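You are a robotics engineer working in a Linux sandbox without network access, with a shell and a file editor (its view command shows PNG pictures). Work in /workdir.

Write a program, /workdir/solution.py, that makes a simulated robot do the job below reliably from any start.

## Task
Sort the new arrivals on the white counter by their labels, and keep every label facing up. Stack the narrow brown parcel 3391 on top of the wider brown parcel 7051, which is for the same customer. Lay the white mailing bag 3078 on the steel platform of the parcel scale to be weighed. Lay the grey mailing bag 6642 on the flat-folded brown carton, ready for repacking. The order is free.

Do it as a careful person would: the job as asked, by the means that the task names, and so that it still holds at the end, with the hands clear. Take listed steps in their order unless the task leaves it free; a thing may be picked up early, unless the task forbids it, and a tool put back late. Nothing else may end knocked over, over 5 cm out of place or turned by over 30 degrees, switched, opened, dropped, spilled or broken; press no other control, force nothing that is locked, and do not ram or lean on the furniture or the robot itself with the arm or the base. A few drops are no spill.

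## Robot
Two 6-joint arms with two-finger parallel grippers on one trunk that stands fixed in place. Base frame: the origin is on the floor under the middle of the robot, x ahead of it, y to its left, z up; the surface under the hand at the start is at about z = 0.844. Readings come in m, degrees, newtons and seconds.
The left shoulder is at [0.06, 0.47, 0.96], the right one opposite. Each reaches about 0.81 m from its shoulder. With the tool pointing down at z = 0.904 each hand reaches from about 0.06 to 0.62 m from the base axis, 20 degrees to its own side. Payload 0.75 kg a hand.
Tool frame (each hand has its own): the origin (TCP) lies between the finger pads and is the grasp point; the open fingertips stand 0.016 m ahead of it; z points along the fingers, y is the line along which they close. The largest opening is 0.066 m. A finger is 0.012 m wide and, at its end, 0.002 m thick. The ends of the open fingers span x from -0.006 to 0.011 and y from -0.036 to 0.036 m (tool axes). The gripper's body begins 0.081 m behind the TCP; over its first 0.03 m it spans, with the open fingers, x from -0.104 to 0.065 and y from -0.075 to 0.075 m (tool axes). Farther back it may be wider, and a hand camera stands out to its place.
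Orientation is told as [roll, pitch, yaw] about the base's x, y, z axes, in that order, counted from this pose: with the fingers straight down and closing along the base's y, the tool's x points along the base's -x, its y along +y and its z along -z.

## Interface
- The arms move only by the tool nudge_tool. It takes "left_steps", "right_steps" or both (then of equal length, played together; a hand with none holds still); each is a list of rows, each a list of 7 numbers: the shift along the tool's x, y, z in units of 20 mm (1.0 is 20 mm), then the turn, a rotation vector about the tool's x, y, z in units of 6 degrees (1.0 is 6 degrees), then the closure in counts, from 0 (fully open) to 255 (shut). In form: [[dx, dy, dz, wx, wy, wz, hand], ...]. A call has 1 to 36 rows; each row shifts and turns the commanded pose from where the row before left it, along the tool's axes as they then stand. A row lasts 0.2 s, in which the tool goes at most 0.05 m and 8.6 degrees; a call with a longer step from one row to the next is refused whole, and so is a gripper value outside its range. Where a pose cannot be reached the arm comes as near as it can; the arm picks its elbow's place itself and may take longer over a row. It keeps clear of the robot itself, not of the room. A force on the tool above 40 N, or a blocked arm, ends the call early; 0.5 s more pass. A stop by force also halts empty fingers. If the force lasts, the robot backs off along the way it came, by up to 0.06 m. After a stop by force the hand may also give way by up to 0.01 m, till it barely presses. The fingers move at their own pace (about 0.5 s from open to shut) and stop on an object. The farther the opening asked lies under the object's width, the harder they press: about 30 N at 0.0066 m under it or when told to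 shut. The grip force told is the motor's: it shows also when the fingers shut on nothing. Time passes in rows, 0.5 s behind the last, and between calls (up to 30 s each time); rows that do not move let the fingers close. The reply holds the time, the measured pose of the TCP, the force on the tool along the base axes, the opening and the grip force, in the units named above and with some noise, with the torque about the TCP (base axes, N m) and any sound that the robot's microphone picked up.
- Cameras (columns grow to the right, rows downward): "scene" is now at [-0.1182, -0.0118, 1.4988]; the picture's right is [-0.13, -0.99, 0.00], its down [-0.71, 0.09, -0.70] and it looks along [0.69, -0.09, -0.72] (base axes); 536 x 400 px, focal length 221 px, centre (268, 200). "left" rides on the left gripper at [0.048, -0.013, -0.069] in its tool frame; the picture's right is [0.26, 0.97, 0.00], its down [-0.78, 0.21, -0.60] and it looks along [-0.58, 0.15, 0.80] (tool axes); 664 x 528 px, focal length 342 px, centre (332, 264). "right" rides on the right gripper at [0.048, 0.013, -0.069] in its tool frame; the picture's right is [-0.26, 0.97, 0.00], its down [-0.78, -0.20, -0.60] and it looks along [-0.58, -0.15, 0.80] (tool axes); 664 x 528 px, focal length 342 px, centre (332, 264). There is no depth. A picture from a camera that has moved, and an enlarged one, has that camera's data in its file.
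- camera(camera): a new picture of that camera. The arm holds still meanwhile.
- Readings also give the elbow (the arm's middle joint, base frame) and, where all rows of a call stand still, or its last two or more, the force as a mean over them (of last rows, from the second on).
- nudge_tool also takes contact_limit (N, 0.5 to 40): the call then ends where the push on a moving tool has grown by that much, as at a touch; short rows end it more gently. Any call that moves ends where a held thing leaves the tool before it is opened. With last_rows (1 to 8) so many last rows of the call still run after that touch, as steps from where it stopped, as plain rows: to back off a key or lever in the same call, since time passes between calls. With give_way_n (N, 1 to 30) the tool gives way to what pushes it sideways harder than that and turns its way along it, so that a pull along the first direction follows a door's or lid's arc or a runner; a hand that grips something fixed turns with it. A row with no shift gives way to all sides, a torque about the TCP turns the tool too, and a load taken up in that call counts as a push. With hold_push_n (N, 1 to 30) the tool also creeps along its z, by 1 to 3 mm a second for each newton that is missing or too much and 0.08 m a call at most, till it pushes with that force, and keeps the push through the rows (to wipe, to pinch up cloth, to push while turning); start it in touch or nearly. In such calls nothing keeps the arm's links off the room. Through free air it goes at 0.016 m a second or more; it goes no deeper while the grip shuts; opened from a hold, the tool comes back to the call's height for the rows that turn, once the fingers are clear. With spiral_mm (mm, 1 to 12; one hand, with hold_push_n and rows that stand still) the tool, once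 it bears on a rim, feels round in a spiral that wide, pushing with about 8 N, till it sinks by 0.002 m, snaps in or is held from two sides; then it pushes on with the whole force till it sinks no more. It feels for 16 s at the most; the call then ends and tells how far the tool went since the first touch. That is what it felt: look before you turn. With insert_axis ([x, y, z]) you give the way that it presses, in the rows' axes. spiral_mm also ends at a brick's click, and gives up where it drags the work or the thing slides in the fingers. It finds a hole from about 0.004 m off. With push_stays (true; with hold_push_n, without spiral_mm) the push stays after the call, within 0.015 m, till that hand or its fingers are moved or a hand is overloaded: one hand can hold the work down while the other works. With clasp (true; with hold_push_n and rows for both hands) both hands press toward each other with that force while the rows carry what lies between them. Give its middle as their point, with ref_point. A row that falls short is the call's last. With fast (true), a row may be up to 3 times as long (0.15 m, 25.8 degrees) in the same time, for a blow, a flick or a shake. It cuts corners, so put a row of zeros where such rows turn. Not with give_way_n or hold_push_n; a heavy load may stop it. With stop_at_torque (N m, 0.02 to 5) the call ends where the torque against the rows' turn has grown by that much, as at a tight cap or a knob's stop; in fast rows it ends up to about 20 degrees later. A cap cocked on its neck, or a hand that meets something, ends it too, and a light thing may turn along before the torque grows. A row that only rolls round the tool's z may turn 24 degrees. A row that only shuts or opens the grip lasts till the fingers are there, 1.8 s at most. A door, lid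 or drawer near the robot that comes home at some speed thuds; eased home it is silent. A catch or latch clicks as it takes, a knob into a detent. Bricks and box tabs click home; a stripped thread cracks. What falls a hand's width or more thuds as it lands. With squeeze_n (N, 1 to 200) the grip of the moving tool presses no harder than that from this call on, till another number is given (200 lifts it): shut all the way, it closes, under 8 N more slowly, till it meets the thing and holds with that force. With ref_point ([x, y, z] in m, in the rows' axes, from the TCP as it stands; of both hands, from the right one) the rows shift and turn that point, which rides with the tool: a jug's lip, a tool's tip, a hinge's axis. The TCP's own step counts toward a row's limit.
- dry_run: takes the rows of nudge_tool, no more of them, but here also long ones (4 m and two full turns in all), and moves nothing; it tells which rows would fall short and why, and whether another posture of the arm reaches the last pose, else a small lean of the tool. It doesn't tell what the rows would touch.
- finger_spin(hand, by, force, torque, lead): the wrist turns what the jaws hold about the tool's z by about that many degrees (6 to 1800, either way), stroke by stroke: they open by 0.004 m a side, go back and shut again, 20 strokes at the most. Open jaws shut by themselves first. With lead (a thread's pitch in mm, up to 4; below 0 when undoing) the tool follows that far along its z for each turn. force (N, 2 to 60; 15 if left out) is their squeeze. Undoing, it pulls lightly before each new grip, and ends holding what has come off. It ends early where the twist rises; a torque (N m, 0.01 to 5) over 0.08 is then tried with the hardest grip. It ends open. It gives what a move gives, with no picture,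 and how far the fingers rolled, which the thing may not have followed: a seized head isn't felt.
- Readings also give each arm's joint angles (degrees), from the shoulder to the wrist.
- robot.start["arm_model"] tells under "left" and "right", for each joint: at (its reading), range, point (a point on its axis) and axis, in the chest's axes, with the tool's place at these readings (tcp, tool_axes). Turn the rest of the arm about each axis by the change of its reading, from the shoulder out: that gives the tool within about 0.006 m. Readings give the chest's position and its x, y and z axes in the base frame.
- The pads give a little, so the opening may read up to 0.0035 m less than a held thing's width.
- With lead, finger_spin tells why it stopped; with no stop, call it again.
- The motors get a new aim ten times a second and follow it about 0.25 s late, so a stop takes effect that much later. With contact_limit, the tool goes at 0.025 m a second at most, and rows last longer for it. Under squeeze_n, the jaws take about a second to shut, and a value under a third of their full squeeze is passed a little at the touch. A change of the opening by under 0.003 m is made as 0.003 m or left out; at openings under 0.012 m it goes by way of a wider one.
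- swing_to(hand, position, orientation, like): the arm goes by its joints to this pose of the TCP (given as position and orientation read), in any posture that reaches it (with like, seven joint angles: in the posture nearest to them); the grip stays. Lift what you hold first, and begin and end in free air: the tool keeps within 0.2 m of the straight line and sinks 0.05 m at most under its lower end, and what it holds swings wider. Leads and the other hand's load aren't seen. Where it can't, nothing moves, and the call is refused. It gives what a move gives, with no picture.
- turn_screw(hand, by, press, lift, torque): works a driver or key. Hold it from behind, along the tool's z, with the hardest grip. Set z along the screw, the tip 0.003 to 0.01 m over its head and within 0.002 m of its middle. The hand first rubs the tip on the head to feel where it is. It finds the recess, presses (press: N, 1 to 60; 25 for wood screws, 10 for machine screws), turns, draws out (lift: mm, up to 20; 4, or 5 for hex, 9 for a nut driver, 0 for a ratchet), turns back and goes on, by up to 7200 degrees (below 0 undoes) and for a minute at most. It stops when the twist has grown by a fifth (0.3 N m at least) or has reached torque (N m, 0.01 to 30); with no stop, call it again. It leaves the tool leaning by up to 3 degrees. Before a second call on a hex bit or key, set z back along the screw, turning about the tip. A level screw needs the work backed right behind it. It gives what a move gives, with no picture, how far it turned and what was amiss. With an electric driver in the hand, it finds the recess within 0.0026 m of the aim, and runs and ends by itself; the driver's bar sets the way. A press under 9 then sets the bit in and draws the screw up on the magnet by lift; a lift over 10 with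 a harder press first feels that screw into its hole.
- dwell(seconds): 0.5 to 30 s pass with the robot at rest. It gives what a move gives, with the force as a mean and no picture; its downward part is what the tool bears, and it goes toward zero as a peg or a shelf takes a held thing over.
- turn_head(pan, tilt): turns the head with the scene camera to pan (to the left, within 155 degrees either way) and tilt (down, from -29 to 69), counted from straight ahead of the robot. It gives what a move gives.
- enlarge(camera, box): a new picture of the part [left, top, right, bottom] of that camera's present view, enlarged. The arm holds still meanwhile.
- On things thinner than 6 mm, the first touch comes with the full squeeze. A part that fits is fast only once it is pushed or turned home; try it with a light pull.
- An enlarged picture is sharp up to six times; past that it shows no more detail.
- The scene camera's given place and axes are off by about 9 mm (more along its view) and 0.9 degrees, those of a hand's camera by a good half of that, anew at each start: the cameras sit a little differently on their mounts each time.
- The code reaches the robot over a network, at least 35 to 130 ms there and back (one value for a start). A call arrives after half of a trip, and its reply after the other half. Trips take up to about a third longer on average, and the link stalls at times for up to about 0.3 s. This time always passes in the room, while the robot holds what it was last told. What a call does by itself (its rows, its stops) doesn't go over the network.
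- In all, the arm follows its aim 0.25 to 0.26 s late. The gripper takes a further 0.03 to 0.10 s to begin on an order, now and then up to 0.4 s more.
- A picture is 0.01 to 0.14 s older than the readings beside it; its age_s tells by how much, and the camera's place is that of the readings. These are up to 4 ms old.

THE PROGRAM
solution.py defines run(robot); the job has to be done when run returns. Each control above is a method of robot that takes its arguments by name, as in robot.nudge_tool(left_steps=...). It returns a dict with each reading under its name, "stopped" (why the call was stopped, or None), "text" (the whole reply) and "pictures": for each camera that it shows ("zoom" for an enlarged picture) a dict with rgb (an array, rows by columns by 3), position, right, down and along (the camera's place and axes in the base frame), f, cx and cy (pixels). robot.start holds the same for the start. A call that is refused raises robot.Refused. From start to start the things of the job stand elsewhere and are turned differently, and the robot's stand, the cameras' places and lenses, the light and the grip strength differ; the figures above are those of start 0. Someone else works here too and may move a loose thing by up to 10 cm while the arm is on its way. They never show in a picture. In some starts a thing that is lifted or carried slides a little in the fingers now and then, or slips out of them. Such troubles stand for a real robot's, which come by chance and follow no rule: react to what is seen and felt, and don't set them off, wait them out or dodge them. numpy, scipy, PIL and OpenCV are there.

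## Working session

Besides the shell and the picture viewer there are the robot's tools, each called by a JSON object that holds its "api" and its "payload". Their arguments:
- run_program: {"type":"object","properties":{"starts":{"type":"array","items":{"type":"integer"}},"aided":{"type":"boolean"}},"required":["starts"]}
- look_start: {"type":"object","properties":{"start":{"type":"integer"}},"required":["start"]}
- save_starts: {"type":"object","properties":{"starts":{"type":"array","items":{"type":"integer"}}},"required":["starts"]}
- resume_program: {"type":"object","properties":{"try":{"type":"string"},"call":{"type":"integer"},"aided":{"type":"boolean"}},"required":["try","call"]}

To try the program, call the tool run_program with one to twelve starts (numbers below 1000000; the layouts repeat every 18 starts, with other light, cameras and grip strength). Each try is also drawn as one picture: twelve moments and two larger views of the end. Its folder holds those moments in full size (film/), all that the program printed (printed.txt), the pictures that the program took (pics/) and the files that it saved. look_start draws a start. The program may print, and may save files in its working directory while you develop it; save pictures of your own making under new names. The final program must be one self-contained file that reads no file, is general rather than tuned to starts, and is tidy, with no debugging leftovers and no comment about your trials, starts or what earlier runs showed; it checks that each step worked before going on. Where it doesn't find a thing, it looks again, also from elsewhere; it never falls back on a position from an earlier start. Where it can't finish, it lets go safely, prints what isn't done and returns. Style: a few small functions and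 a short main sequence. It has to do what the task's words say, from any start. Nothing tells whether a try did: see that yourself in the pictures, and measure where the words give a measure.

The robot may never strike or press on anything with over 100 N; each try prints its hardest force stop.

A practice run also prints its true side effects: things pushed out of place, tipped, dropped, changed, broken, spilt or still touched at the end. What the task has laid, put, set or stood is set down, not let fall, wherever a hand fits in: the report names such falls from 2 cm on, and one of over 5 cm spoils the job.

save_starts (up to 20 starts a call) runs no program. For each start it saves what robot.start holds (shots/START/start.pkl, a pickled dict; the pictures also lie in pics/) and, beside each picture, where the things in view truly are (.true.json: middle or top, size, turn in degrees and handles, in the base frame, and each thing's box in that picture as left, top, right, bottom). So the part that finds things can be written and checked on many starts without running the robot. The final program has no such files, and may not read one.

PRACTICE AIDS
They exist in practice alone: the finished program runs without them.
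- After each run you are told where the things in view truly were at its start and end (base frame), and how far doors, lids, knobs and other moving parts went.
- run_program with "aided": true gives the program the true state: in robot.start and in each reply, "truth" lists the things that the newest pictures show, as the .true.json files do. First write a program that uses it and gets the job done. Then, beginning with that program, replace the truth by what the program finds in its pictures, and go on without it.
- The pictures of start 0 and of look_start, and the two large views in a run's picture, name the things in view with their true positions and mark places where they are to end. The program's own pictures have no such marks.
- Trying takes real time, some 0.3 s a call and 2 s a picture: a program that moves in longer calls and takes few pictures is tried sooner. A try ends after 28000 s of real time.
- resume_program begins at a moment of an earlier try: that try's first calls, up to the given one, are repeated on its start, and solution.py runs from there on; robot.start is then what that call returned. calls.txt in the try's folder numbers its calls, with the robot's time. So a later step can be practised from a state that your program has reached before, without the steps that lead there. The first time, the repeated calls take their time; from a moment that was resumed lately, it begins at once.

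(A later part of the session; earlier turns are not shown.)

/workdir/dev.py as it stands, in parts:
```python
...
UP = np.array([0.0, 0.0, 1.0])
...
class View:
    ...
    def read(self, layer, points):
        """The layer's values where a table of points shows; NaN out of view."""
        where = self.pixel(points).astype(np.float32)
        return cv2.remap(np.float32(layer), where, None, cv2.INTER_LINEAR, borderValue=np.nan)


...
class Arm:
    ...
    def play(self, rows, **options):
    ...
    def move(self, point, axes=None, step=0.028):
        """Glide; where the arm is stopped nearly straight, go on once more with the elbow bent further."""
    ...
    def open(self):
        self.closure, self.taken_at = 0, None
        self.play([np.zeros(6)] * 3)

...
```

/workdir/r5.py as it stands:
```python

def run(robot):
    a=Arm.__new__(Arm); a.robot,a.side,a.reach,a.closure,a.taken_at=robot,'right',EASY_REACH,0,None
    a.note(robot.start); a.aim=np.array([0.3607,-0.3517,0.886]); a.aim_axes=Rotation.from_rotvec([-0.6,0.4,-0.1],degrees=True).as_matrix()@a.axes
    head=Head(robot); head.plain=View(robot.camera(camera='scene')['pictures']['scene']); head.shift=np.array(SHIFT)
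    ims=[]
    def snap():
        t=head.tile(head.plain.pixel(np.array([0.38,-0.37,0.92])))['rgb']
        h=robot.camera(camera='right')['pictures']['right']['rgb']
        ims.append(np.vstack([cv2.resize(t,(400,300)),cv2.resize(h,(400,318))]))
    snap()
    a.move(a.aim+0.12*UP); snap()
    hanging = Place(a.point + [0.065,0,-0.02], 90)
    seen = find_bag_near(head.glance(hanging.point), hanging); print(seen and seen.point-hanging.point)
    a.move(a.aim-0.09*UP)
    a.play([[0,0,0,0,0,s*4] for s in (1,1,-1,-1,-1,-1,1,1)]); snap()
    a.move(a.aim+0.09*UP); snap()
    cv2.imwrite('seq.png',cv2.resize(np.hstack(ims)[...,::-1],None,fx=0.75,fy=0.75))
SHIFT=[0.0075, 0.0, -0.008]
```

View /workdir/runs/055_start66006/seq.png

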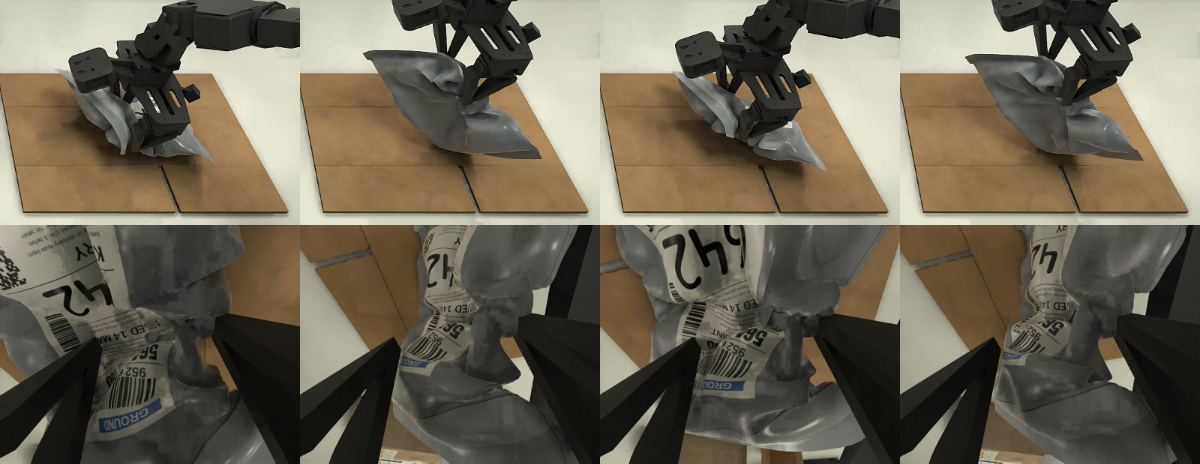

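```bash
cd /workdir && python3 - <<'E'
s=open('r5.py').read()
i=s.index('    snap()\n    a.move(a.aim+0.12'); j=s.index("    cv2.imwrite('seq.png'")
s=s[:i]+'''    p0=a.aim.copy(); ax=a.aim_axes.copy()
    def shake(v,n=3):
        r=[*(np.array(v)@a.aim_axes/0.02),0,0,0]
        a.play([np.array(r)*k for k in (1,-1)*n],fast=True)
    a.move(p0+0.03*UP); shake([0,0,0.07]); a.move(p0+0.12*UP); snap()
    a.move(p0+0.02*UP); shake([0.08,0,0]); a.move(p0+0.12*UP); snap()
    a.move(p0); a.closure=200; a.play([np.zeros(6)]*3); a.move(p0-0.022*UP); a.closure=0; a.play([np.zeros(6)]*3); a.move(p0+0.12*UP); snap()
    a.move(p0-0.02*UP); a.move(a.aim+[-0.03,0,0]); a.move(p0+0.12*UP); snap()
'''+s[j:]
open('r8.py','w').write(s)
E
cat dev.py r8.py > solution.py
```

```text
(no output)
```

{"api": "resume_program", "payload": {"try": "054_start66006", "call": 36}}

```text
start 66006: the program ran to its end; ended at 66 s after 23 calls; force stops 0; side effects: none; picture: runs/056_start66006/film.png
truly, at the start (base frame, m): parcel middle [0.368, -0.059, 0.881], turned 175.0 degrees; parcel middle [0.557, -0.042, 0.891], turned -128.0 degrees; mailing bag middle [0.624, 0.199, 0.854]; scale platform top [0.399, 0.23, 0.888], turned -90.0 degrees; mailing bag middle [0.641, -0.33, 0.857]; flat-folded carton middle [0.38, -0.37, 0.847], turned -90.0 degrees; scale tare key middle [0.254, 0.15, 0.877], slid to -0.0 (shut 0.0, open 0.002); parcel scale middle [0.37, 0.23, 0.866], turned -90.0 degrees; scale power switch middle [0.255, 0.315, 0.879], turned to 12.0 degrees (shut -12.0, open 12.0)
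truly, at the end (base frame, m): parcel middle [0.368, -0.059, 0.881], turned 175.0 degrees; parcel middle [0.557, -0.042, 0.891], turned -128.0 degrees; mailing bag middle [0.624, 0.199, 0.854]; scale platform top [0.399, 0.23, 0.888], turned -90.0 degrees; mailing bag middle [0.363, -0.397, 0.884]; flat-folded carton middle [0.38, -0.37, 0.847], turned -90.0 degrees; scale power switch middle [0.255, 0.315, 0.879], turned to 12.0 degrees (shut -12.0, open 12.0); parcel scale middle [0.37, 0.23, 0.866], turned -90.0 degrees; scale tare key middle [0.254, 0.15, 0.877], slid to -0.0 (shut 0.0, open 0.002)
truly, parts that move: scale tare key slides from 0 (shut) to 2 (open) mm: -0 at the start, -0 to -0 on the way, -0 at the end; scale power switch turns from -12 (shut) to 12 (open) degrees: 12 at the start, 12 to 12 on the way, 12 at the end
```

View /workdir/runs/056_start66006/seq.png

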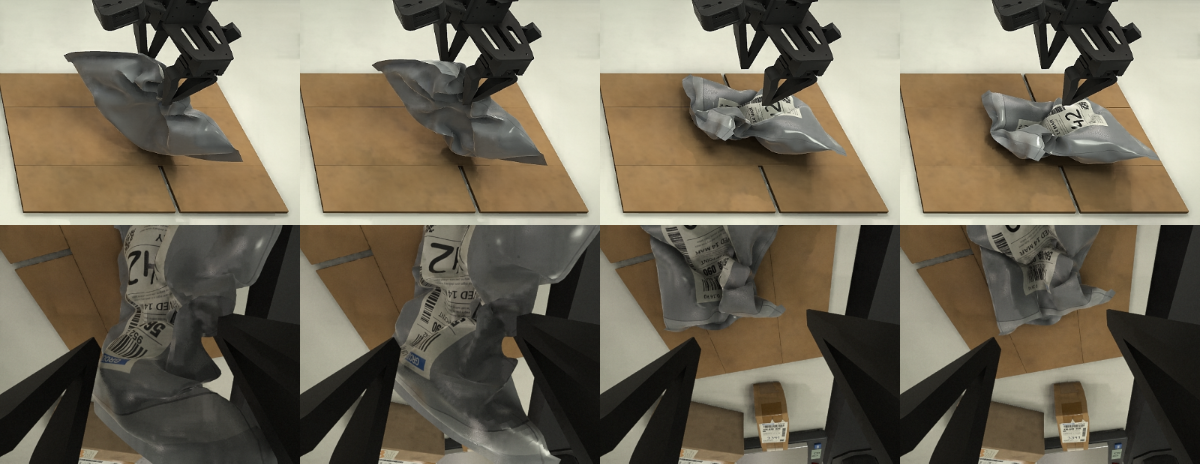

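```bash
cd /workdir && ls && wc -l dev.py && sed -n 1,400p dev.py
```

```text
ba.py
dev.py
dev_022.py
dev_025.py
dev_036.py
dev_040.py
dev_053.py
dev_old.py
fin.py
fq.py
ft.py
g0.py
holds.sh
hv.py
hv2.py
hx.py
lb.py
lib.py
lm.py
mk.sh
mkp.sh
mont.py
nums.py
ov.py
p1.py
p10.py
p11.py
p12.py
p13.py
p14.py
p2.py
p3.py
p3b.py
p4.py
p5.py
p6.py
p7.py
p8.py
p9.py
pics
plans.py
ps.py
px.py
q1.py
q2.py
q3.py
q4.py
q5.py
r1.py
r2.py
r3.py
r4.py
r5.py
r6.py
r7.py
r8.py
rel.py
rs.py
runs
shots
show.sh
solution.py
start0
stm.py
sum.py
sv.py
t1.py
t2.py
t3.py
t4.py
t5.py
t6.py
t7.py
t8.py
ts.py
ts2.py
tv.py
v
vis0.py
vision.py
wc.py
ws.py
wz.py
776 dev.py
"""Sort the parcels and mailing bags on the counter, keeping their labels up."""
from collections import Counter, namedtuple
from contextlib import suppress

import cv2
import numpy as np
from scipy.optimize import differential_evolution
from scipy.spatial.transform import Rotation
def log(*a):  #D
    with open('log.txt', 'a') as f: print(*[np.round(x, 4).tolist() if isinstance(x, (np.ndarray, float)) else x for x in a], file=f)  #D

UP = np.array([0.0, 0.0, 1.0])
COUNTER = 0.844
PLATFORM = COUNTER + 0.044
# From the middle of the scale's platform to the row of its keys and display.
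KEYS_AHEAD = 0.145

# Length, width and height; the label's size, place on the top and turn.
Box = namedtuple("Box", "size label")
NARROW = Box((0.164, 0.0595, 0.074), ((0.0877, 0.0506), (0.0146, 0.0004), -2.9))
WIDE = Box((0.199, 0.139, 0.094), ((0.13, 0.075), (-0.004, 0.021), -1.5))
CARTON = Box((0.36, 0.26, 0.006), None)
STACKED = COUNTER + WIDE.size[2]
# How high a bag's label lies, before and after the bag has been pinched.
FLAT_BAG, CREASED_BAG = 0.026, 0.042
# A pinched bag hangs less far than this under the hand.
CARRY = 0.17

# The middle of a thing's top, and the heading of its long side in degrees.
Place = namedtuple("Place", "point yaw")

SHOULDERS = {"left": np.array([0.06, 0.47, 0.96]), "right": np.array([0.06, -0.47, 0.96])}
PARKED = {side: shoulder + [0.21, 0.0, 0.16] for side, shoulder in SHOULDERS.items()}
FINGERS_DOWN = np.diag([-1.0, 1.0, -1.0])
UPPER_ARM, FOREARM, HAND = 0.306, 0.3, 0.2
# From shoulder to wrist. Past the easy reach the joints' friction begins to read as a large force.
EASY_REACH, FULL_REACH = 0.582, 0.594
# Outline of an open fingertip in tool axes, beginning at its inner corner.
FINGERTIP = np.array([[0.006, 0.033, 0.016], [-0.004, 0.033, 0.016], [0.0, 0.045, 0.0], [0.0108, 0.0385, -0.0027]])
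# The narrow parcel is gripped this far under its top and this far short of its middle.
GRIP_DEPTH, GRIP_SHORT = 0.018, 0.022
# One entry for each attempt at the parcel: how far to its side the fingers are aimed.
SIDESTEPS = (0.0, 0.0, 0.0, 0.002, -0.002, 0.004, -0.004)


class Setback(Exception):
    """A step did not work; the job has to be looked at afresh."""


class ForceStop(Setback):
    """A move was stopped by the force on the tool."""


# ---------------------------------------------------------------- geometry

def turned(roll, pitch, yaw):
    return Rotation.from_euler("xyz", np.stack([roll, pitch, yaw], axis=-1), degrees=True).as_matrix()


def direction(heading):
    return turned(0, 0, heading)[:, 0]


def bearing(vector):
    return np.degrees(np.arctan2(vector[1], vector[0]))


def wrapped(angle, period=360):
    return (angle + period / 2) % period - period / 2


def apart(a, b):
    return np.hypot(*(a - b)[:2])


def lies_on(thing, support, tolerance):
    return bool(thing and support) and apart(thing.point, support.point) < tolerance


def wrist(side, point, axes):
    """The wrist's place, counted from the shoulder."""
    return point - HAND * axes[:, 2] - SHOULDERS[side]


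def awkwardness(side, point, axes):
    """A cost for poses that are out of reach, or have the wrist nearly straight or fully bent."""
    arm = wrist(side, point, axes)
    span = min(np.linalg.norm(arm), FULL_REACH)
    droop = np.arccos((FOREARM ** 2 + span ** 2 - UPPER_ARM ** 2) / (2 * FOREARM * span))
    slope = np.arctan2(arm[2], np.hypot(*arm[:2])) - droop
    bend = np.degrees(np.arccos((direction(bearing(arm)) * np.cos(slope) + UP * np.sin(slope)) @ axes[:, 2]))
    stretch = 100 * (np.linalg.norm(arm) - span) + 40 * max(span - EASY_REACH, 0)
    return stretch + max(25 - bend, bend - 100, 0) / 12


# ---------------------------------------------------------------- seeing

def disc(width):
    return cv2.getStructuringElement(cv2.MORPH_ELLIPSE, (width, width))


class View:
    """A picture with its geometry; shift corrects the camera's given place, and no arm shows where clear is set."""

    def __init__(self, picture, shift=0.0, clear=False):
        self.eye = np.array(picture["position"]) + shift
        self.axes = np.array([picture["right"], picture["down"], picture["along"]])
        self.f, self.centre = picture["f"], np.array([picture["cx"], picture["cy"]])
        self.rgb = cv2.GaussianBlur(picture["rgb"].astype(np.float32), (0, 0), 0.8) + 15
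        self.grey = self.rgb.mean(axis=2)
        # Warmth is 0 on white and grey, over 0.2 on card, and unknown on black things such as the arms.
        self.warmth = np.log(self.rgb[..., 0] / self.rgb[..., 2])
        self.warmth -= np.percentile(self.warmth[self.grey >= np.percentile(self.grey, 60)], 35)
        black = (self.grey < 0.38 * np.percentile(self.grey, 90)) & (self.warmth < 0.2)
        black = cv2.morphologyEx(np.uint8(black & np.logical_not(clear)), cv2.MORPH_OPEN, disc(13))
        self.warmth[cv2.dilate(black, disc(5)) > 0] = np.nan

    def pixel(self, points):
        local = (points - self.eye) @ self.axes.T
        return self.centre + self.f * local[..., :2] / np.maximum(local[..., 2:], 1e-3)

    def ray(self, pixel):
        return np.append((pixel - self.centre) / self.f, 1.0) @ self.axes

    def at_height(self, point, z):
        """What lies at height z on the line of sight through a point."""
        return self.eye + (point - self.eye) * (z - self.eye[2]) / (point[2] - self.eye[2])

    def read(self, layer, points):
        """The layer's values where a table of points shows; NaN out of view."""
        where = self.pixel(points).astype(np.float32)
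        return cv2.remap(np.float32(layer), where, None, cv2.INTER_LINEAR, borderValue=np.nan)


def outline(size, middle=(0.0, 0.0), turn=0.0):
    """Points round a level rectangle, and the outward direction at each."""
    points, outward = [], []
    for axis, count in ((0, 4), (1, 8)):
        for sign in (-1, 1):
            for along in (np.arange(count) + 0.5) / count - 0.5:
                points.append(np.roll([sign / 2, along], axis) * size[:2])
                outward.append(np.roll([sign, 0.0], axis))
    level = turned(0, 0, turn)[:, :2].T
    return np.array(points) @ level + [*middle, 0.0], np.array(outward) @ level


def likeness(view, box, poses, gaps):
    """How well a box shows at each pose (middle of the top, roll, pitch, yaw), 1 at the most.

    It is browner inside its silhouette than outside, and browner round its label than on it.
    """
    axes = turned(*poses[:, 3:].T).transpose(0, 2, 1)
    points, outward = (part @ axes for part in outline(box.size))
    points += poses[:, None, :3]
    side_shows = ((view.eye - points) * outward).sum(axis=2, keepdims=True) > 0
    points -= side_shows * box.size[2] * axes[:, None, 2]
    if box.label:
        rim, away = (part @ axes for part in outline(*box.label))
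        points, outward = np.hstack([points, rim + poses[:, None, :3]]), np.hstack([outward, -away])
    steps = [view.read(view.warmth, points - gap * outward) - view.read(view.warmth, points + gap * outward)
             for gap in gaps]
    return np.tanh(np.nan_to_num(steps) / 0.2).mean(axis=(0, 2))


def fit(view, box, guess, spread, grain, batches=8):
    """The pose within guess +- spread at which a box shows best, and its likeness there."""
    guess, spread = np.array(guess, float), np.array(spread, float)

    def misfit(offsets, gaps=(grain, 3 * grain, 8 * grain)):
        return -likeness(view, box, guess + spread * offsets.T, gaps)

    trials = np.random.default_rng(0).uniform(-1, 1, (batches, 2000, 6))
    rough = np.concatenate([misfit(batch.T, [8 * grain]) for batch in trials])
    best = differential_evolution(misfit, [(-1, 1)] * 6, init=np.vstack(trials)[np.argsort(rough)[:60]], seed=0,
                                  strategy="randtobest1bin", recombination=0.9, maxiter=120, tol=0.001,
                                  vectorized=True, updating="deferred", polish=False)
    return guess + spread * best.x, -best.fun


def search(view, box, top, slack, near=None):
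    """The best level pose of a box with its top near a height, anywhere in reach or near a point."""
    middle, spread = ((0.54, 0.0), (0.34, 0.55)) if near is None else (near[:2], (0.13, 0.13))
    random = np.random.default_rng(0)
    poses = [*middle, top, 0, 0, 0] + random.uniform(-1, 1, (30, 2000, 6)) * [*spread, 0, 0, 0, 180]
    rough = np.concatenate([likeness(view, box, batch, [0.016]) for batch in poses])
    poses = np.vstack(poses)[np.argsort(-rough)[:200]]
    for stride in np.geomspace(1, 0.15, 12):
        trials = poses + stride * random.normal(size=(10, *poses.shape)) * [0.012, 0.012, 0, 0, 0, 9]
        trials[0] = poses
        scores = likeness(view, box, np.vstack(trials), (0.004, 0.012)).reshape(len(trials), -1)
        poses = trials[scores.argmax(axis=0), np.arange(len(poses))]
    best = poses[scores.max(axis=0).argmax()]
    both_ways = [fit(view, box, best + [0, 0, 0, 0, 0, flip], [0.05, 0.04, slack, 0, 0, 10], 0.0015, 4)
                 for flip in (0, 180)]
    return max(both_ways, key=lambda found: found[1])


def find_box(view, box, least, bases=(COUNTER,), near=None):
    """The place of a box that stands on one of the given heights, or None."""
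    place = None
    for top in np.add(bases, box.size[2]):
        pose, score = search(view, box, top, 0.006, near)
        log('find_box', box.size[0], top, pose, score)  #D
        if score > least:
            place, least = Place(view.at_height(pose[:3], top), pose[5]), score
    return place


def find_wide(view, narrow):
    """The wide parcel, or None. Under the narrow one, which hides its label, it is told by its outline alone."""
    if not narrow or narrow.point[2] < STACKED:
        return find_box(view, WIDE, 0.38)
    under = [*narrow.point[:2], STACKED, 0, 0, 0]
    pose, score = fit(view, Box(WIDE.size, None), under, [0.07, 0.07, 0.006, 0, 0, 90], 0.0015)
    log('under', pose, score)  #D
    return Place(view.at_height(pose[:3], STACKED), pose[5]) if score > 0.3 else None


def spots(view, mask, z):
    """The middles, at height z, of the patches in a mask."""
    _, _, stats, middles = cv2.connectedComponentsWithStats(cv2.morphologyEx(np.uint8(mask), cv2.MORPH_CLOSE, disc(7)))
    return [view.at_height(view.eye + view.ray(m), z) for m in middles[1:][stats[1:, cv2.CC_STAT_AREA] > 120]]


def find_platform(view):
    """The scale's platform, which lies behind its red switch and its blue tare key; else None."""
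    red = view.rgb[..., 0] > 1.75 * view.rgb[..., 1]
    blue = np.log(view.rgb[..., 2] / view.rgb[..., 0]) - np.log(np.median(view.rgb[..., 2] / view.rgb[..., 0])) > 0.4
    for switch in spots(view, red, PLATFORM - 0.01):
        for key in spots(view, blue, PLATFORM - 0.01):
            if abs(apart(switch, key) - 0.165) < 0.015:
                yaw = bearing(switch - key)
                log('keys', switch, key)  #D
                return Place((switch + key) / 2 + KEYS_AHEAD * direction(yaw - 90) + 0.01 * UP, yaw)
    return None


def printed_patches(view, plan):
    """Masks over a plan of the counter, one for each patch of print, the largest first."""
    textured = cv2.cornerMinEigenVal(np.log(view.grey), 7) > 0.018 ** 2
    ink = view.grey < 0.78 * cv2.morphologyEx(view.grey, cv2.MORPH_CLOSE, disc(9))
    by_arm = cv2.dilate(np.uint8(np.isnan(view.warmth)), disc(11)) > 0
    printed = np.uint8(view.read(textured & (cv2.dilate(np.uint8(ink), disc(11)) > 0) & ~by_arm, plan) > 0.5)
    printed = cv2.morphologyEx(cv2.morphologyEx(printed, cv2.MORPH_CLOSE, disc(13)), cv2.MORPH_OPEN, disc(13))
    _, patches, stats, _ = cv2.connectedComponentsWithStats(printed)
    areas = stats[1:, cv2.CC_STAT_AREA]
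    return [patches == index + 1 for index in np.argsort(-areas) if areas[index] > 400]


def bag_labels(view):
    """The labels that face up on bags, largest first: the place of each, and how white the film round it is."""
    x, y = np.mgrid[0.15:0.9:0.002, -0.7:0.7:0.002]
    plan = np.dstack([x, y, np.full_like(x, COUNTER + FLAT_BAG)])
    grey, warmth = view.read(view.grey, plan), view.read(view.warmth, plan)
    labels = []
    for label in printed_patches(view, plan):
        ring = cv2.dilate(np.uint8(label), disc(27)) > cv2.dilate(np.uint8(label), disc(11))
        shade = grey / np.nanpercentile(grey[label], 85)
        film = ring & (warmth < 0.17) & (shade > 0.35)
        log('  patch', plan[label].mean(0), label.sum(), film.sum() / ring.sum(), float(np.median(shade[film])) if film.any() else 0, float(np.median(warmth[film]) - np.nanmedian(warmth[label])) if film.any() else 0)  #D
        if film.sum() < 0.25 * ring.sum():
            continue
        share = film.sum() / np.isfinite(warmth[ring]).sum()
        tint = np.median(warmth[film]) - np.nanmedian(warmth[label])
        middle, (length, width), yaw = cv2.minAreaRect(np.float32(plan[label][:, :2]))
        place = Place(np.append(middle, plan[0, 0, 2]), yaw + 90 * (width > length))
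        # Card shows round the label of a bunched bag as round a parcel's; grey film is then told by its blue tint.
        on_bag = share > 0.7 or share > 0.35 and -0.12 < tint < -0.04
        if on_bag and not any(lies_on(place, other, 0.12) for other, _ in labels):
            labels.append((place, np.median(shade[film]) + 2 * tint))
    return labels


def find_bags(view, other_print):
    """The bags by their colour; print at the other points is none of theirs."""
    labels = [(place, whiteness) for place, whiteness in bag_labels(view)
              if all(apart(view.at_height(place.point, point[2]), point) > 0.07 for point in other_print)]
    labels = sorted(labels[:2], key=lambda label: label[1])
    if len(labels) == 2:
        return {"grey": labels[0][0], "white": labels[1][0]}
    return {"white" if whiteness > 0.85 else "grey": place for place, whiteness in labels}


def find_bag_near(view, bag):
    places = [Place(view.at_height(label.point, bag.point[2]), bag.yaw) for label, _ in bag_labels(view)]
    return next((place for place in places if lies_on(place, bag, 0.14)), None)


def find_things(view, creased):
    """All things of the job; `creased` holds the heading of each bag that has been pinched."""
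    narrow = find_box(view, NARROW, 0.55, (COUNTER, STACKED))
    wide = find_wide(view, narrow)
    platform = find_platform(view)
    display = [platform.point + KEYS_AHEAD * direction(platform.yaw + 90)] if platform else []
    bags = find_bags(view, display + [parcel.point for parcel in (narrow, wide) if parcel])
    for colour in bags.keys() & creased.keys():
        low, high = (Place(view.at_height(bags[colour].point, z + CREASED_BAG), creased[colour])
                     for z in (COUNTER, PLATFORM))
        bags[colour] = high if lies_on(high, platform, 0.12) else low
    return {"narrow": narrow, "wide": wide, "white": bags.get("white"), "platform": platform,
            "grey": bags.get("grey"), "carton": find_box(view, CARTON, 0.5)}


def stitch(tiles, f=900.0, size=(1600, 780)):
    """Join enlarged parts of one camera's view into one sharp picture."""
    cx, cy = size[0] / 2, size[1] / 2
    rgb = np.zeros((size[1], size[0], 3), np.uint8)
    for tile in tiles:
        k = f / tile["f"]
        warp = np.array([[k, 0, cx - k * tile["cx"]], [0, k, cy - k * tile["cy"]]])
        cv2.warpAffine(tile["rgb"], warp, size, dst=rgb, borderMode=cv2.BORDER_TRANSPARENT)
    return dict(tiles[0], rgb=rgb, f=f, cx=cx, cy=cy)


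def fingertip_error(view, brightest, point, axes):
    """How far a hand's camera sees the open fingertips from where they are, in the base frame."""
    grey = np.float32(np.clip(brightest, 70, 140))
    rays = []
    for sign in (-1, 1):
        corners = view.pixel(point + (FINGERTIP * [1, sign, 1]) @ axes.T)
        wedge = np.full((41, 41), 255, np.uint8)
        cv2.fillConvexPoly(wedge, cv2.convexHull(np.int32(16 * (corners - corners[0] + 20))), 0, cv2.LINE_AA, 4)
        left, top = np.int32(corners[0]) - 90
        match = cv2.matchTemplate(grey[top:top + 180, left:left + 180], np.float32(wedge), cv2.TM_CCOEFF)
        rays.append(view.ray(np.add(cv2.minMaxLoc(match)[3], (left + 20, top + 20))))
    depths = np.linalg.lstsq(np.column_stack([-rays[0], rays[1]]), 2 * FINGERTIP[0, 1] * axes[:, 1], rcond=None)[0]
    return view.eye + depths @ rays / 2 - point - axes @ (FINGERTIP[0] * [1, 0, 1])


class Head:
    """The scene camera."""

    def __init__(self, robot):
        self.robot, self.shift, self.plain = robot, np.zeros(3), None

    def turn(self, pan, tilt):
        self.robot.turn_head(pan=pan, tilt=tilt)
        self.plain = View(self.robot.camera(camera="scene")["pictures"]["scene"])

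    def tile(self, pixel):
        half = self.plain.f * np.array([0.28, 0.209])
        pixel = np.clip(pixel, half, 2 * self.plain.centre - half)
        box = [int(edge) for edge in (*(pixel - half), *(pixel + half))]
        return self.robot.enlarge(camera="scene", box=box)["pictures"]["zoom"]

    def glance(self, point):
        log('glance', self.shift)  #D
        return View(self.tile(self.plain.pixel(point - self.shift)), self.shift)

    def panorama(self):
        """A sharp view of the counter, with the camera's distance corrected by the carton's known size."""
        picture = stitch([self.tile(self.plain.centre + self.plain.f * np.array([u, v]))
                          for v in (-0.2, 0.2) for u in (-0.53, 0, 0.53)])
        top = COUNTER + CARTON.size[2]
        pose, score = search(View(picture, self.shift), CARTON, top, 0.04)
        if score > 0.6:
            self.shift = self.shift + self.plain.axes[2] * (top - pose[2]) / self.plain.axes[2, 2]
        log('panorama', pose, score, self.shift)  #D
        return View(picture, self.shift)


# ---------------------------------------------------------------- moving

class Arm:
    """One arm: aim and aim_axes are its commanded pose, point and axes the measured one."""

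    def __init__(self, robot, side):
        self.robot, self.side, self.reach = robot, side, EASY_REACH
        self.closure, self.taken_at = 0, None
        self.note(robot.start)
        self.aim, self.aim_axes = self.point, self.axes
        self.brightest = robot.start["pictures"][side]["rgb"].max(axis=2)

    def note(self, reply):
        self.point = np.array(reply[f"{self.side}_position"])
        self.axes = turned(*reply[f"{self.side}_orientation"]) @ FINGERS_DOWN
        self.gap = reply[f"{self.side}_finger_gap"]

    def play(self, rows, **options):
        for first in range(0, len(rows), 36):
            steps = [[*map(float, row), self.closure] for row in rows[first:first + 36]]
            reply = self.robot.nudge_tool(**{f"{self.side}_steps": steps}, **options)
            self.note(reply)
            log(' ', self.side[0], reply['time_s'], 'aim', self.aim, 'err', np.round((self.point - self.aim) * 1000, 1), np.round(Rotation.from_matrix(self.axes @ self.aim_axes.T).as_rotvec(degrees=True), 1), 'F', reply[self.side + '_force'], 'gap', self.gap, reply[self.side + '_gripper_force'], 'q', [round(q) for q in reply[self.side + '_joint angles']], reply['stopped'] or '', [(k, v) for k, v in reply.items() if 'reach' in k or 'sound' in k or 'micro' in k or 'hear' in k] or '')  #D
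            if reply["stopped"] or any("out of reach" in key for key in reply):
                self.aim, self.aim_axes = self.point, self.axes
            if reply["stopped"]:
                if "left the tool" in reply["stopped"]:
                    self.taken_at = None
                raise (ForceStop if "force" in reply["stopped"] else Setback)(reply["stopped"])

    def reachable(self, point, axes):
        """The point, drawn level toward the shoulder as far as the arm's reach demands."""
        arm = wrist(self.side, point, axes)
        excess = np.hypot(*arm[:2]) - np.sqrt(self.reach ** 2 - arm[2] ** 2)
        return point - max(excess, 0.0) * direction(bearing(arm))

    def stretch_for(self, point, axes):
        """Go past the easy reach, as far as this pose needs it."""
        self.reach = np.clip(np.linalg.norm(wrist(self.side, point, axes)), EASY_REACH, FULL_REACH)
```

```bash
cd /workdir && sed -n 400,800p dev.py
```

```text
        self.reach = np.clip(np.linalg.norm(wrist(self.side, point, axes)), EASY_REACH, FULL_REACH)

    def glide(self, point, axes, step):
        """Command a straight move, bent where it would leave the arm's reach."""
        turn = Rotation.from_matrix(self.aim_axes.T @ axes).as_rotvec()
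        count = 1 + int(max(np.linalg.norm(point - self.aim) / step, np.degrees(np.linalg.norm(turn)) / 5.5))
        rows = []
        for goal in np.linspace(self.aim, point, count + 1)[1:]:
            ahead = self.aim_axes @ Rotation.from_rotvec(turn / count).as_matrix()
            goal = self.reachable(goal, ahead)
            rows.append([*((goal - self.aim) @ self.aim_axes / 0.02), *(np.degrees(turn) / count / 6)])
            self.aim, self.aim_axes = goal, ahead
        self.play(rows)

    def move(self, point, axes=None, step=0.028):
        """Glide; where the arm is stopped nearly straight, go on once more with the elbow bent further."""
        axes = self.aim_axes if axes is None else axes
        try:
            self.glide(point, axes, step)
        except ForceStop:
            if np.linalg.norm(wrist(self.side, self.point, self.axes)) < self.reach - 0.02:
                raise
            self.reach -= 0.01
            self.glide(point, axes, step)

    def trim(self, point, axes, tolerance, tries=4):
        """Take out what sag and friction leave between the measured pose and the wanted one."""
        for _ in range(tries):
            error = self.reachable(point, axes) - self.point
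            if np.linalg.norm(error) < tolerance:
                break
            self.move(self.aim + 0.8 * error, axes, 0.015)

    def go(self, point, axes=None, tolerance=0.006):
        self.move(point, axes)
        self.trim(point, self.aim_axes, tolerance)

    def shut(self, squeeze):
        self.closure, self.taken_at = 255, (self.point, self.aim_axes)
        self.play([np.zeros(6)] * 3, squeeze_n=squeeze)

    def open(self):
        self.closure, self.taken_at = 0, None
        self.play([np.zeros(6)] * 3)

    def touch_down(self, lowest, press):
        """Sink in small steps, down to a height at most; tells whether something held the hand up before.

        That shows in that the hand lags by `press` metres, and followed less than half of the last such stretch.
        """
        heights, span = [self.point[2]], round(press / 0.004)
        while self.point[2] > lowest:
            try:
                self.glide(self.aim - 0.004 * UP, self.aim_axes, 0.01)
            except ForceStop:
                return True
            heights.append(self.point[2])
            lagging = self.point[2] - self.aim[2] > press
            if lagging and len(heights) > span and heights[-1 - span] - heights[-1] < press / 2:
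                return True
        return False

    def let_go(self):
        """Put back whatever the hand still holds, open it and lift it clear."""
        with suppress(Setback):
            if self.taken_at:
                point, axes = self.taken_at
                self.go(np.array([*point[:2], self.point[2]]), axes)
                self.move(point + 0.01 * UP, step=0.01)
                self.touch_down(point[2] - 0.02, 0.008)
        with suppress(Setback):
            self.open()
            self.move(np.array([*self.aim[:2], max(self.aim[2], 1.07)]), step=0.015)

    def park(self):
        self.reach = EASY_REACH
        self.move(PARKED[self.side], FINGERS_DOWN)

    def learn_fingers(self):
        """Show the camera its black fingers against several backgrounds, on the way aside."""
        for point in np.linspace(self.aim, PARKED[self.side], 4)[1:]:
            self.move(point, FINGERS_DOWN)
            self.look()

    def look(self):
        """The view of the hand's camera, placed by where the open fingertips show in it."""
        picture = self.robot.camera(camera=self.side)["pictures"][self.side]
        self.brightest = np.maximum(self.brightest, picture["rgb"].max(axis=2))
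        error = fingertip_error(View(picture), self.brightest, self.point, self.axes)
        log('look', self.axes.T @ error * 1000)  #D
        return View(picture, -error, self.brightest > 110)


# ---------------------------------------------------------------- the parcel

def leaning(heading, lean):
    """Tool axes with the fingers closing across a heading and leaning toward it."""
    return turned(0, -lean, heading) @ FINGERS_DOWN


def grip_point(top, heading):
    return top - GRIP_DEPTH * UP - GRIP_SHORT * direction(heading)


def stacking_pose(side, lean, wide):
    """Cost and heading of the best way to hold the narrow parcel over the wide one."""
    ways = []
    for heading in bearing(wide.point - SHOULDERS[side]) + np.arange(-60, 61, 4):
        over = grip_point(wide.point + (NARROW.size[2] + 0.03) * UP, heading)
        askew = abs(wrapped(heading - wide.yaw, 180))
        ways.append((awkwardness(side, over, leaning(heading, lean)) + askew / 120, heading))
    return min(ways)


def plan_stacking(narrow, wide):
    """The arm, heading and lean that suit both the picking and the stacking."""
    plans = []
    for side, shoulder in SHOULDERS.items():
        for lean in range(20, 51, 5):
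            stacking = stacking_pose(side, lean, wide)[0]
            for heading in (narrow.yaw, narrow.yaw + 180):
                twist = abs(wrapped(heading - bearing(narrow.point - shoulder)))
                picking = awkwardness(side, grip_point(narrow.point, heading) + 0.05 * UP, leaning(heading, lean))
                plans.append((stacking + 2 * picking + abs(lean - 30) / 40 + (twist / 100) ** 4, side, heading, lean))
    log('plan', min(plans))  #D
    return min(plans)[1:]


def line_up(arm, narrow, heading, lean, sidestep):
    """Steer the open fingers astride the parcel by the hand's camera; gives its place by this arm's readings.

    Each correction ends in the same straight descent, so that friction bears the same way as on the way in.
    """
    pose = np.array([*narrow.point, 0, 0, narrow.yaw])
    facing = wrapped(heading - narrow.yaw)
    axes, tips_ahead = leaning(heading, lean), FINGERTIP[0, 2] * np.sin(np.radians(lean))
    aim = grip_point(narrow.point, heading) + 0.09 * UP - 0.02 * direction(heading)
    arm.move(aim + 0.08 * UP, axes)
    arm.look()
    for attempt in range(8):
        arm.move(aim + 0.035 * UP, axes)
        arm.move(aim, step=0.012)
        if arm.point[2] - arm.aim[2] > 0.014:
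            raise Setback("a finger landed on the narrow parcel")
        spread = [0.015, 0.015, 0.01, 8, 8, 5] if attempt else [0.04, 0.04, 0.02, 9, 9, 10]
        pose, score = fit(arm.look(), NARROW, pose * [1, 1, 1, 0, 0, 1], spread, 0.0006 if attempt < 2 else 0.0004)
        if score < 0.3:
            raise Setback("the narrow parcel is not under the hand")
        level = turned(0, 0, pose[5] + facing)
        tips = arm.point + FINGERTIP[0, 2] * arm.axes[:, 2]
        offset = (tips - pose[:3]) @ turned(*pose[3:]) @ turned(0, 0, facing)
        error = [tips_ahead - GRIP_SHORT, sidestep, 0.01 if attempt else 0.022] - offset
        log('servo', pose, score, 'error', error * 1000)  #D
        if attempt > 1 and abs(error[0]) < 0.006 and abs(error[1]) < 0.0003 * (attempt + 1) and error[2] > -0.008:
            return Place(tips - level @ offset, pose[5] + facing)
        if attempt < 2:
            axes = turned(*np.clip(pose[3:5], -5, 5), pose[5]) @ leaning(facing, lean)
        aim = arm.aim + level @ error
        arm.stretch_for(aim, axes)
    raise Setback("the fingers would not line up with the narrow parcel")


def pick_parcel(arm, parcel):
    if arm.touch_down(parcel.point[2] - GRIP_DEPTH + 0.002, 0.016):
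        raise Setback("a finger landed on the narrow parcel")
    arm.shut(squeeze=20)
    if not 0.05 < arm.gap < 0.064:
        raise Setback("the fingers did not shut on the narrow parcel")


def stack_parcel(arms, head, narrow, wide, earlier):
    side, heading, lean = plan_stacking(narrow, wide)
    arm = arms[side]
    parcel = line_up(arm, narrow, heading, lean, SIDESTEPS[earlier])
    # The same parcel as the head sees it tells how far the head's camera is off.
    seen = find_box(head.glance(parcel.point), NARROW, 0.45, [narrow.point[2] - NARROW.size[2]], parcel.point)
    log('narrow by hand', parcel.point, 'survey', narrow.point, 'glance', *(seen or [None]))  #D
    if lies_on(narrow, seen, 0.015):
        seen = narrow
    # Where the head cannot confirm it, a large difference may instead mean that the parcel has been moved.
    if lies_on(parcel, seen or narrow, 0.06 if seen or earlier else 0.04):
        head_error = (parcel.point - (seen or narrow).point) * [1, 1, 0]
        head.shift, wide = head.shift + head_error, Place(wide.point + head_error, wide.yaw)
    pick_parcel(arm, parcel)
    # Where the TCP is and how the tool stands, told from the middle of the parcel's top.
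    offset = (arm.point - parcel.point) @ turned(0, 0, parcel.yaw)
    hold = turned(0, 0, -parcel.yaw) @ arm.aim_axes
    height = arm.point[2] + STACKED + NARROW.size[2] - narrow.point[2]
    arm.move(arm.aim + 0.04 * UP, step=0.01)
    arm.go(np.array([*arm.point[:2], height + 0.035]))
    arm.reach = FULL_REACH
    for _ in range(3):
        yaw = turned(0, 0, stacking_pose(side, lean, wide)[1])
        goal = np.array([*(wide.point + yaw @ offset)[:2], height])
        arm.move(goal + (0.03 + arm.aim[2] - arm.point[2]) * UP, yaw @ hold, 0.02)
        arm.trim(goal + 0.03 * UP, yaw @ hold, 0.005)
        seen = find_box(head.glance(wide.point), WIDE, 0.32, near=wide.point)
        log('wide', wide.point, 'glance', *(seen or [None]))  #D
        if not seen or lies_on(wide, seen, 0.015):
            break
        wide = seen
    if apart(arm.point, goal) > 0.035:
        raise Setback("the wide parcel is out of reach")
    arm.move(goal + 0.014 * UP, step=0.008)
    if not arm.touch_down(height - 0.025, 0.008):
        raise Setback("the narrow parcel met nothing to stand on")
    arm.open()
    arm.move(arm.aim + 0.07 * UP - 0.02 * yaw[:, 0], step=0.012)


# ---------------------------------------------------------------- the bags

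def bag_directions(side, bag):
    """Along a bag, away from the shoulder; and across it, away from the robot."""
    outward = bearing(bag.point - SHOULDERS[side])
    return direction(outward + wrapped(bag.yaw - outward, 180)), direction(wrapped(bag.yaw + 90, 180))


def pinching_pose(side, bag, short):
    """The pose that pinches a bag `short` of its middle, leaning and turned no more than the reach demands."""
    along, across = bag_directions(side, bag)
    point, heading = bag.point - short * across, bearing(along)
    ways = [(awkwardness(side, point + 0.006 * UP, leaning(heading + askew, lean)) + lean / 60 + abs(askew) / 20,
             heading + askew, lean) for askew in range(-90, 91, 10) for lean in range(0, 46, 3)]
    log('pose', heading, short, *min(ways))  #D
    axes = leaning(*min(ways)[1:])
    return point - FINGERTIP[0, 2] * axes[:, 2] * [1, 1, 0], axes


def hover_over_bag(arm, head, bag, short):
    """Bring the open hand over the bag, following it if it has been moved; gives its place by this arm's readings."""
    log('pinch', 0)  #D
    for _ in range(3):
        point, axes = pinching_pose(arm.side, bag, short)
        arm.move(point + 0.12 * UP, axes)
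        arm.look()
        arm.move(point + 0.05 * UP, step=0.015)
        seen = find_bag_near(head.glance(bag.point), bag)
        log('bag', bag.point, 'glance', *(seen or [None]))  #D
        if not seen or lies_on(bag, seen, 0.035):
            break
        bag = seen
    seen = find_bag_near(arm.look(), bag)
    log('bag', bag.point, 'hand', *(seen or [None]))  #D
    if not lies_on(bag, seen, 0.06):
        return bag
    # The hand's camera sees only part of the label's length, but all of its width.
    across = bag_directions(arm.side, bag)[1]
    return Place(bag.point + (seen.point - bag.point) @ across * across, bag.yaw)


def pinch_bag(arm, bag, short):
    """Pinch up a fold of the bag, `short` of its middle toward its near long edge."""
    for nearer in (0.0, 0.008):
        point, axes = pinching_pose(arm.side, bag, short + nearer)
        for height, step in ((0.085, 0.015), (0.05, 0.015), (0.0, 0.01)):
            arm.move(point + height * UP, axes, step)
        arm.touch_down(COUNTER - 0.01, 0.012)
        log('down', (arm.point[2] - COUNTER) * 1000)  #D
        # Fingers that stay high stand on the bag's contents, where they would catch only a thin fold.
        if arm.point[2] < bag.point[2] - 0.002:
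            break
    arm.shut(squeeze=30)


def lay_bag(arm, head, bag, target, find_target):
    """Carry a lifted bag over its place, and lower it so that its hanging side is swept out flat."""
    along, across = bag_directions(arm.side, bag)
    offset = (arm.taken_at[0] - bag.point) * [1, 1, 0] + 0.008 * along
    for _ in range(3):
        arm.move(target.point + offset + 0.085 * across + CARRY * UP, step=0.018)
        seen = find_target(head.glance(target.point - [0.04, 0, 0]))
        log('target', target.point, 'glance', *(seen or [None]))  #D
        if not seen or lies_on(target, seen, 0.015):
            break
        target = seen
    for beyond, height in ((0.075, 0.13), (-0.008, 0.078), (0.018, 0.04)):
        arm.move(target.point + offset + beyond * across + height * UP, step=0.012)


def leave_bag(arm, head, bag):
    """Open the hand and lift it; a bag that comes along on a fingertip is lowered again and twisted off."""
    arm.open()
    arm.move(arm.aim + 0.12 * UP)
    hanging = Place(arm.point + 0.065 * bag_directions(arm.side, bag)[1] - 0.02 * UP, bag.yaw)
    seen = find_bag_near(head.glance(hanging.point), hanging)
    log('hanging', seen and apart(seen.point, hanging.point))  #D
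    if lies_on(hanging, seen, 0.045):
        arm.move(arm.aim - 0.09 * UP)
        arm.play([[0, 0, 0, 0, 0, 4 * way] for way in (1, 1, -1, -1, -1, -1, 1, 1)])
        arm.move(arm.aim + 0.09 * UP)


def move_bag(arms, head, colour, bag, support, creased, earlier):
    def find_support(view):
        return find_platform(view) if colour == "white" else find_box(view, CARTON, 0.4, near=support.point)

    arm = arms["left" if bag.point[1] + support.point[1] > 0 else "right"]
    flat = colour not in creased
    short = 0.044 + 0.004 * earlier if flat else 0.028
    bag = hover_over_bag(arm, head, bag, short)
    pinch_bag(arm, bag, short)
    creased[colour] = bag.yaw
    arm.move(np.array([*arm.aim[:2], support.point[2] + CARRY + 0.01]), step=0.012)
    if arm.gap < 0.003 and lies_on(bag, find_bag_near(head.glance(bag.point), bag), 0.04):
        arm.open()
        if flat:
            del creased[colour]
        raise Setback(f"the fingers missed the {colour} bag")
    lay_bag(arm, head, bag, support, find_support)
    leave_bag(arm, head, bag)


# ---------------------------------------------------------------- the job

# Each thing, what it belongs on, and how far from that one's middle it may lie.
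JOBS = {"narrow": ("wide", 0.035), "white": ("platform", 0.06), "grey": ("carton", 0.08)}
WORDS = {"narrow": "parcel 3391 is not stacked on parcel 7051", "white": "bag 3078 is not on the scale",
         "grey": "bag 6642 is not on the folded carton"}
ATTEMPTS = len(SIDESTEPS)


def views(arms, head):
    """Views of the counter: ahead, with the head turned, and from each hand."""
    for pan, tilt in ((0, 47), (20, 44), (-20, 44)):
        head.turn(pan, tilt)
        yield head.panorama()
    for arm in arms.values():
        arm.move(np.array([0.36, 0.45 * SHOULDERS[arm.side][1], 1.2]), FINGERS_DOWN)
        view = arm.look()
        arm.park()
        yield view


def survey(arms, head, creased):
    """Where the things are, with the arms out of the way; None for those that show in no view."""
    for arm in arms.values():
        arm.park()
    things = {}
    for view in views(arms, head):
        things = {name: things.get(name) or place for name, place in find_things(view, creased).items()}
        if all(things.values()):
            break
    for k, v in things.items(): log('THING', k, *(v or [None]))  #D
    return things


def work_on(arms, head, name, things, creased, earlier):
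    thing, support = things[name], things[JOBS[name][0]]
    if name == "narrow":
        stack_parcel(arms, head, thing, support, earlier)
    else:
        move_bag(arms, head, name, thing, support, creased, earlier)


def run(robot):
    arms = {side: Arm(robot, side) for side in SHOULDERS}
    head, attempts, creased, undone = Head(robot), Counter(), {}, list(JOBS)
    for arm in arms.values():
        with suppress(Setback, robot.Refused):
            arm.learn_fingers()
    for _ in range(len(JOBS) * ATTEMPTS + 1):
        try:
            things = survey(arms, head, creased)
            undone = [name for name, (support, slack) in JOBS.items()
                      if not lies_on(things[name], things[support], slack)]
            doable = [name for name in undone if things[name] and things[JOBS[name][0]] and attempts[name] < ATTEMPTS]
            if not doable:
                break
            attempts[doable[0]] += 1
            work_on(arms, head, doable[0], things, creased, attempts[doable[0]] - 1)
        except (Setback, robot.Refused) as why:
            print(f"Looking again: {why}")
            log('SETBACK', why)  #D
            for arm in arms.values():
                arm.let_go()
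    print("Not done: " + "; ".join(WORDS[name] for name in undone) if undone else "All sorted.")
```

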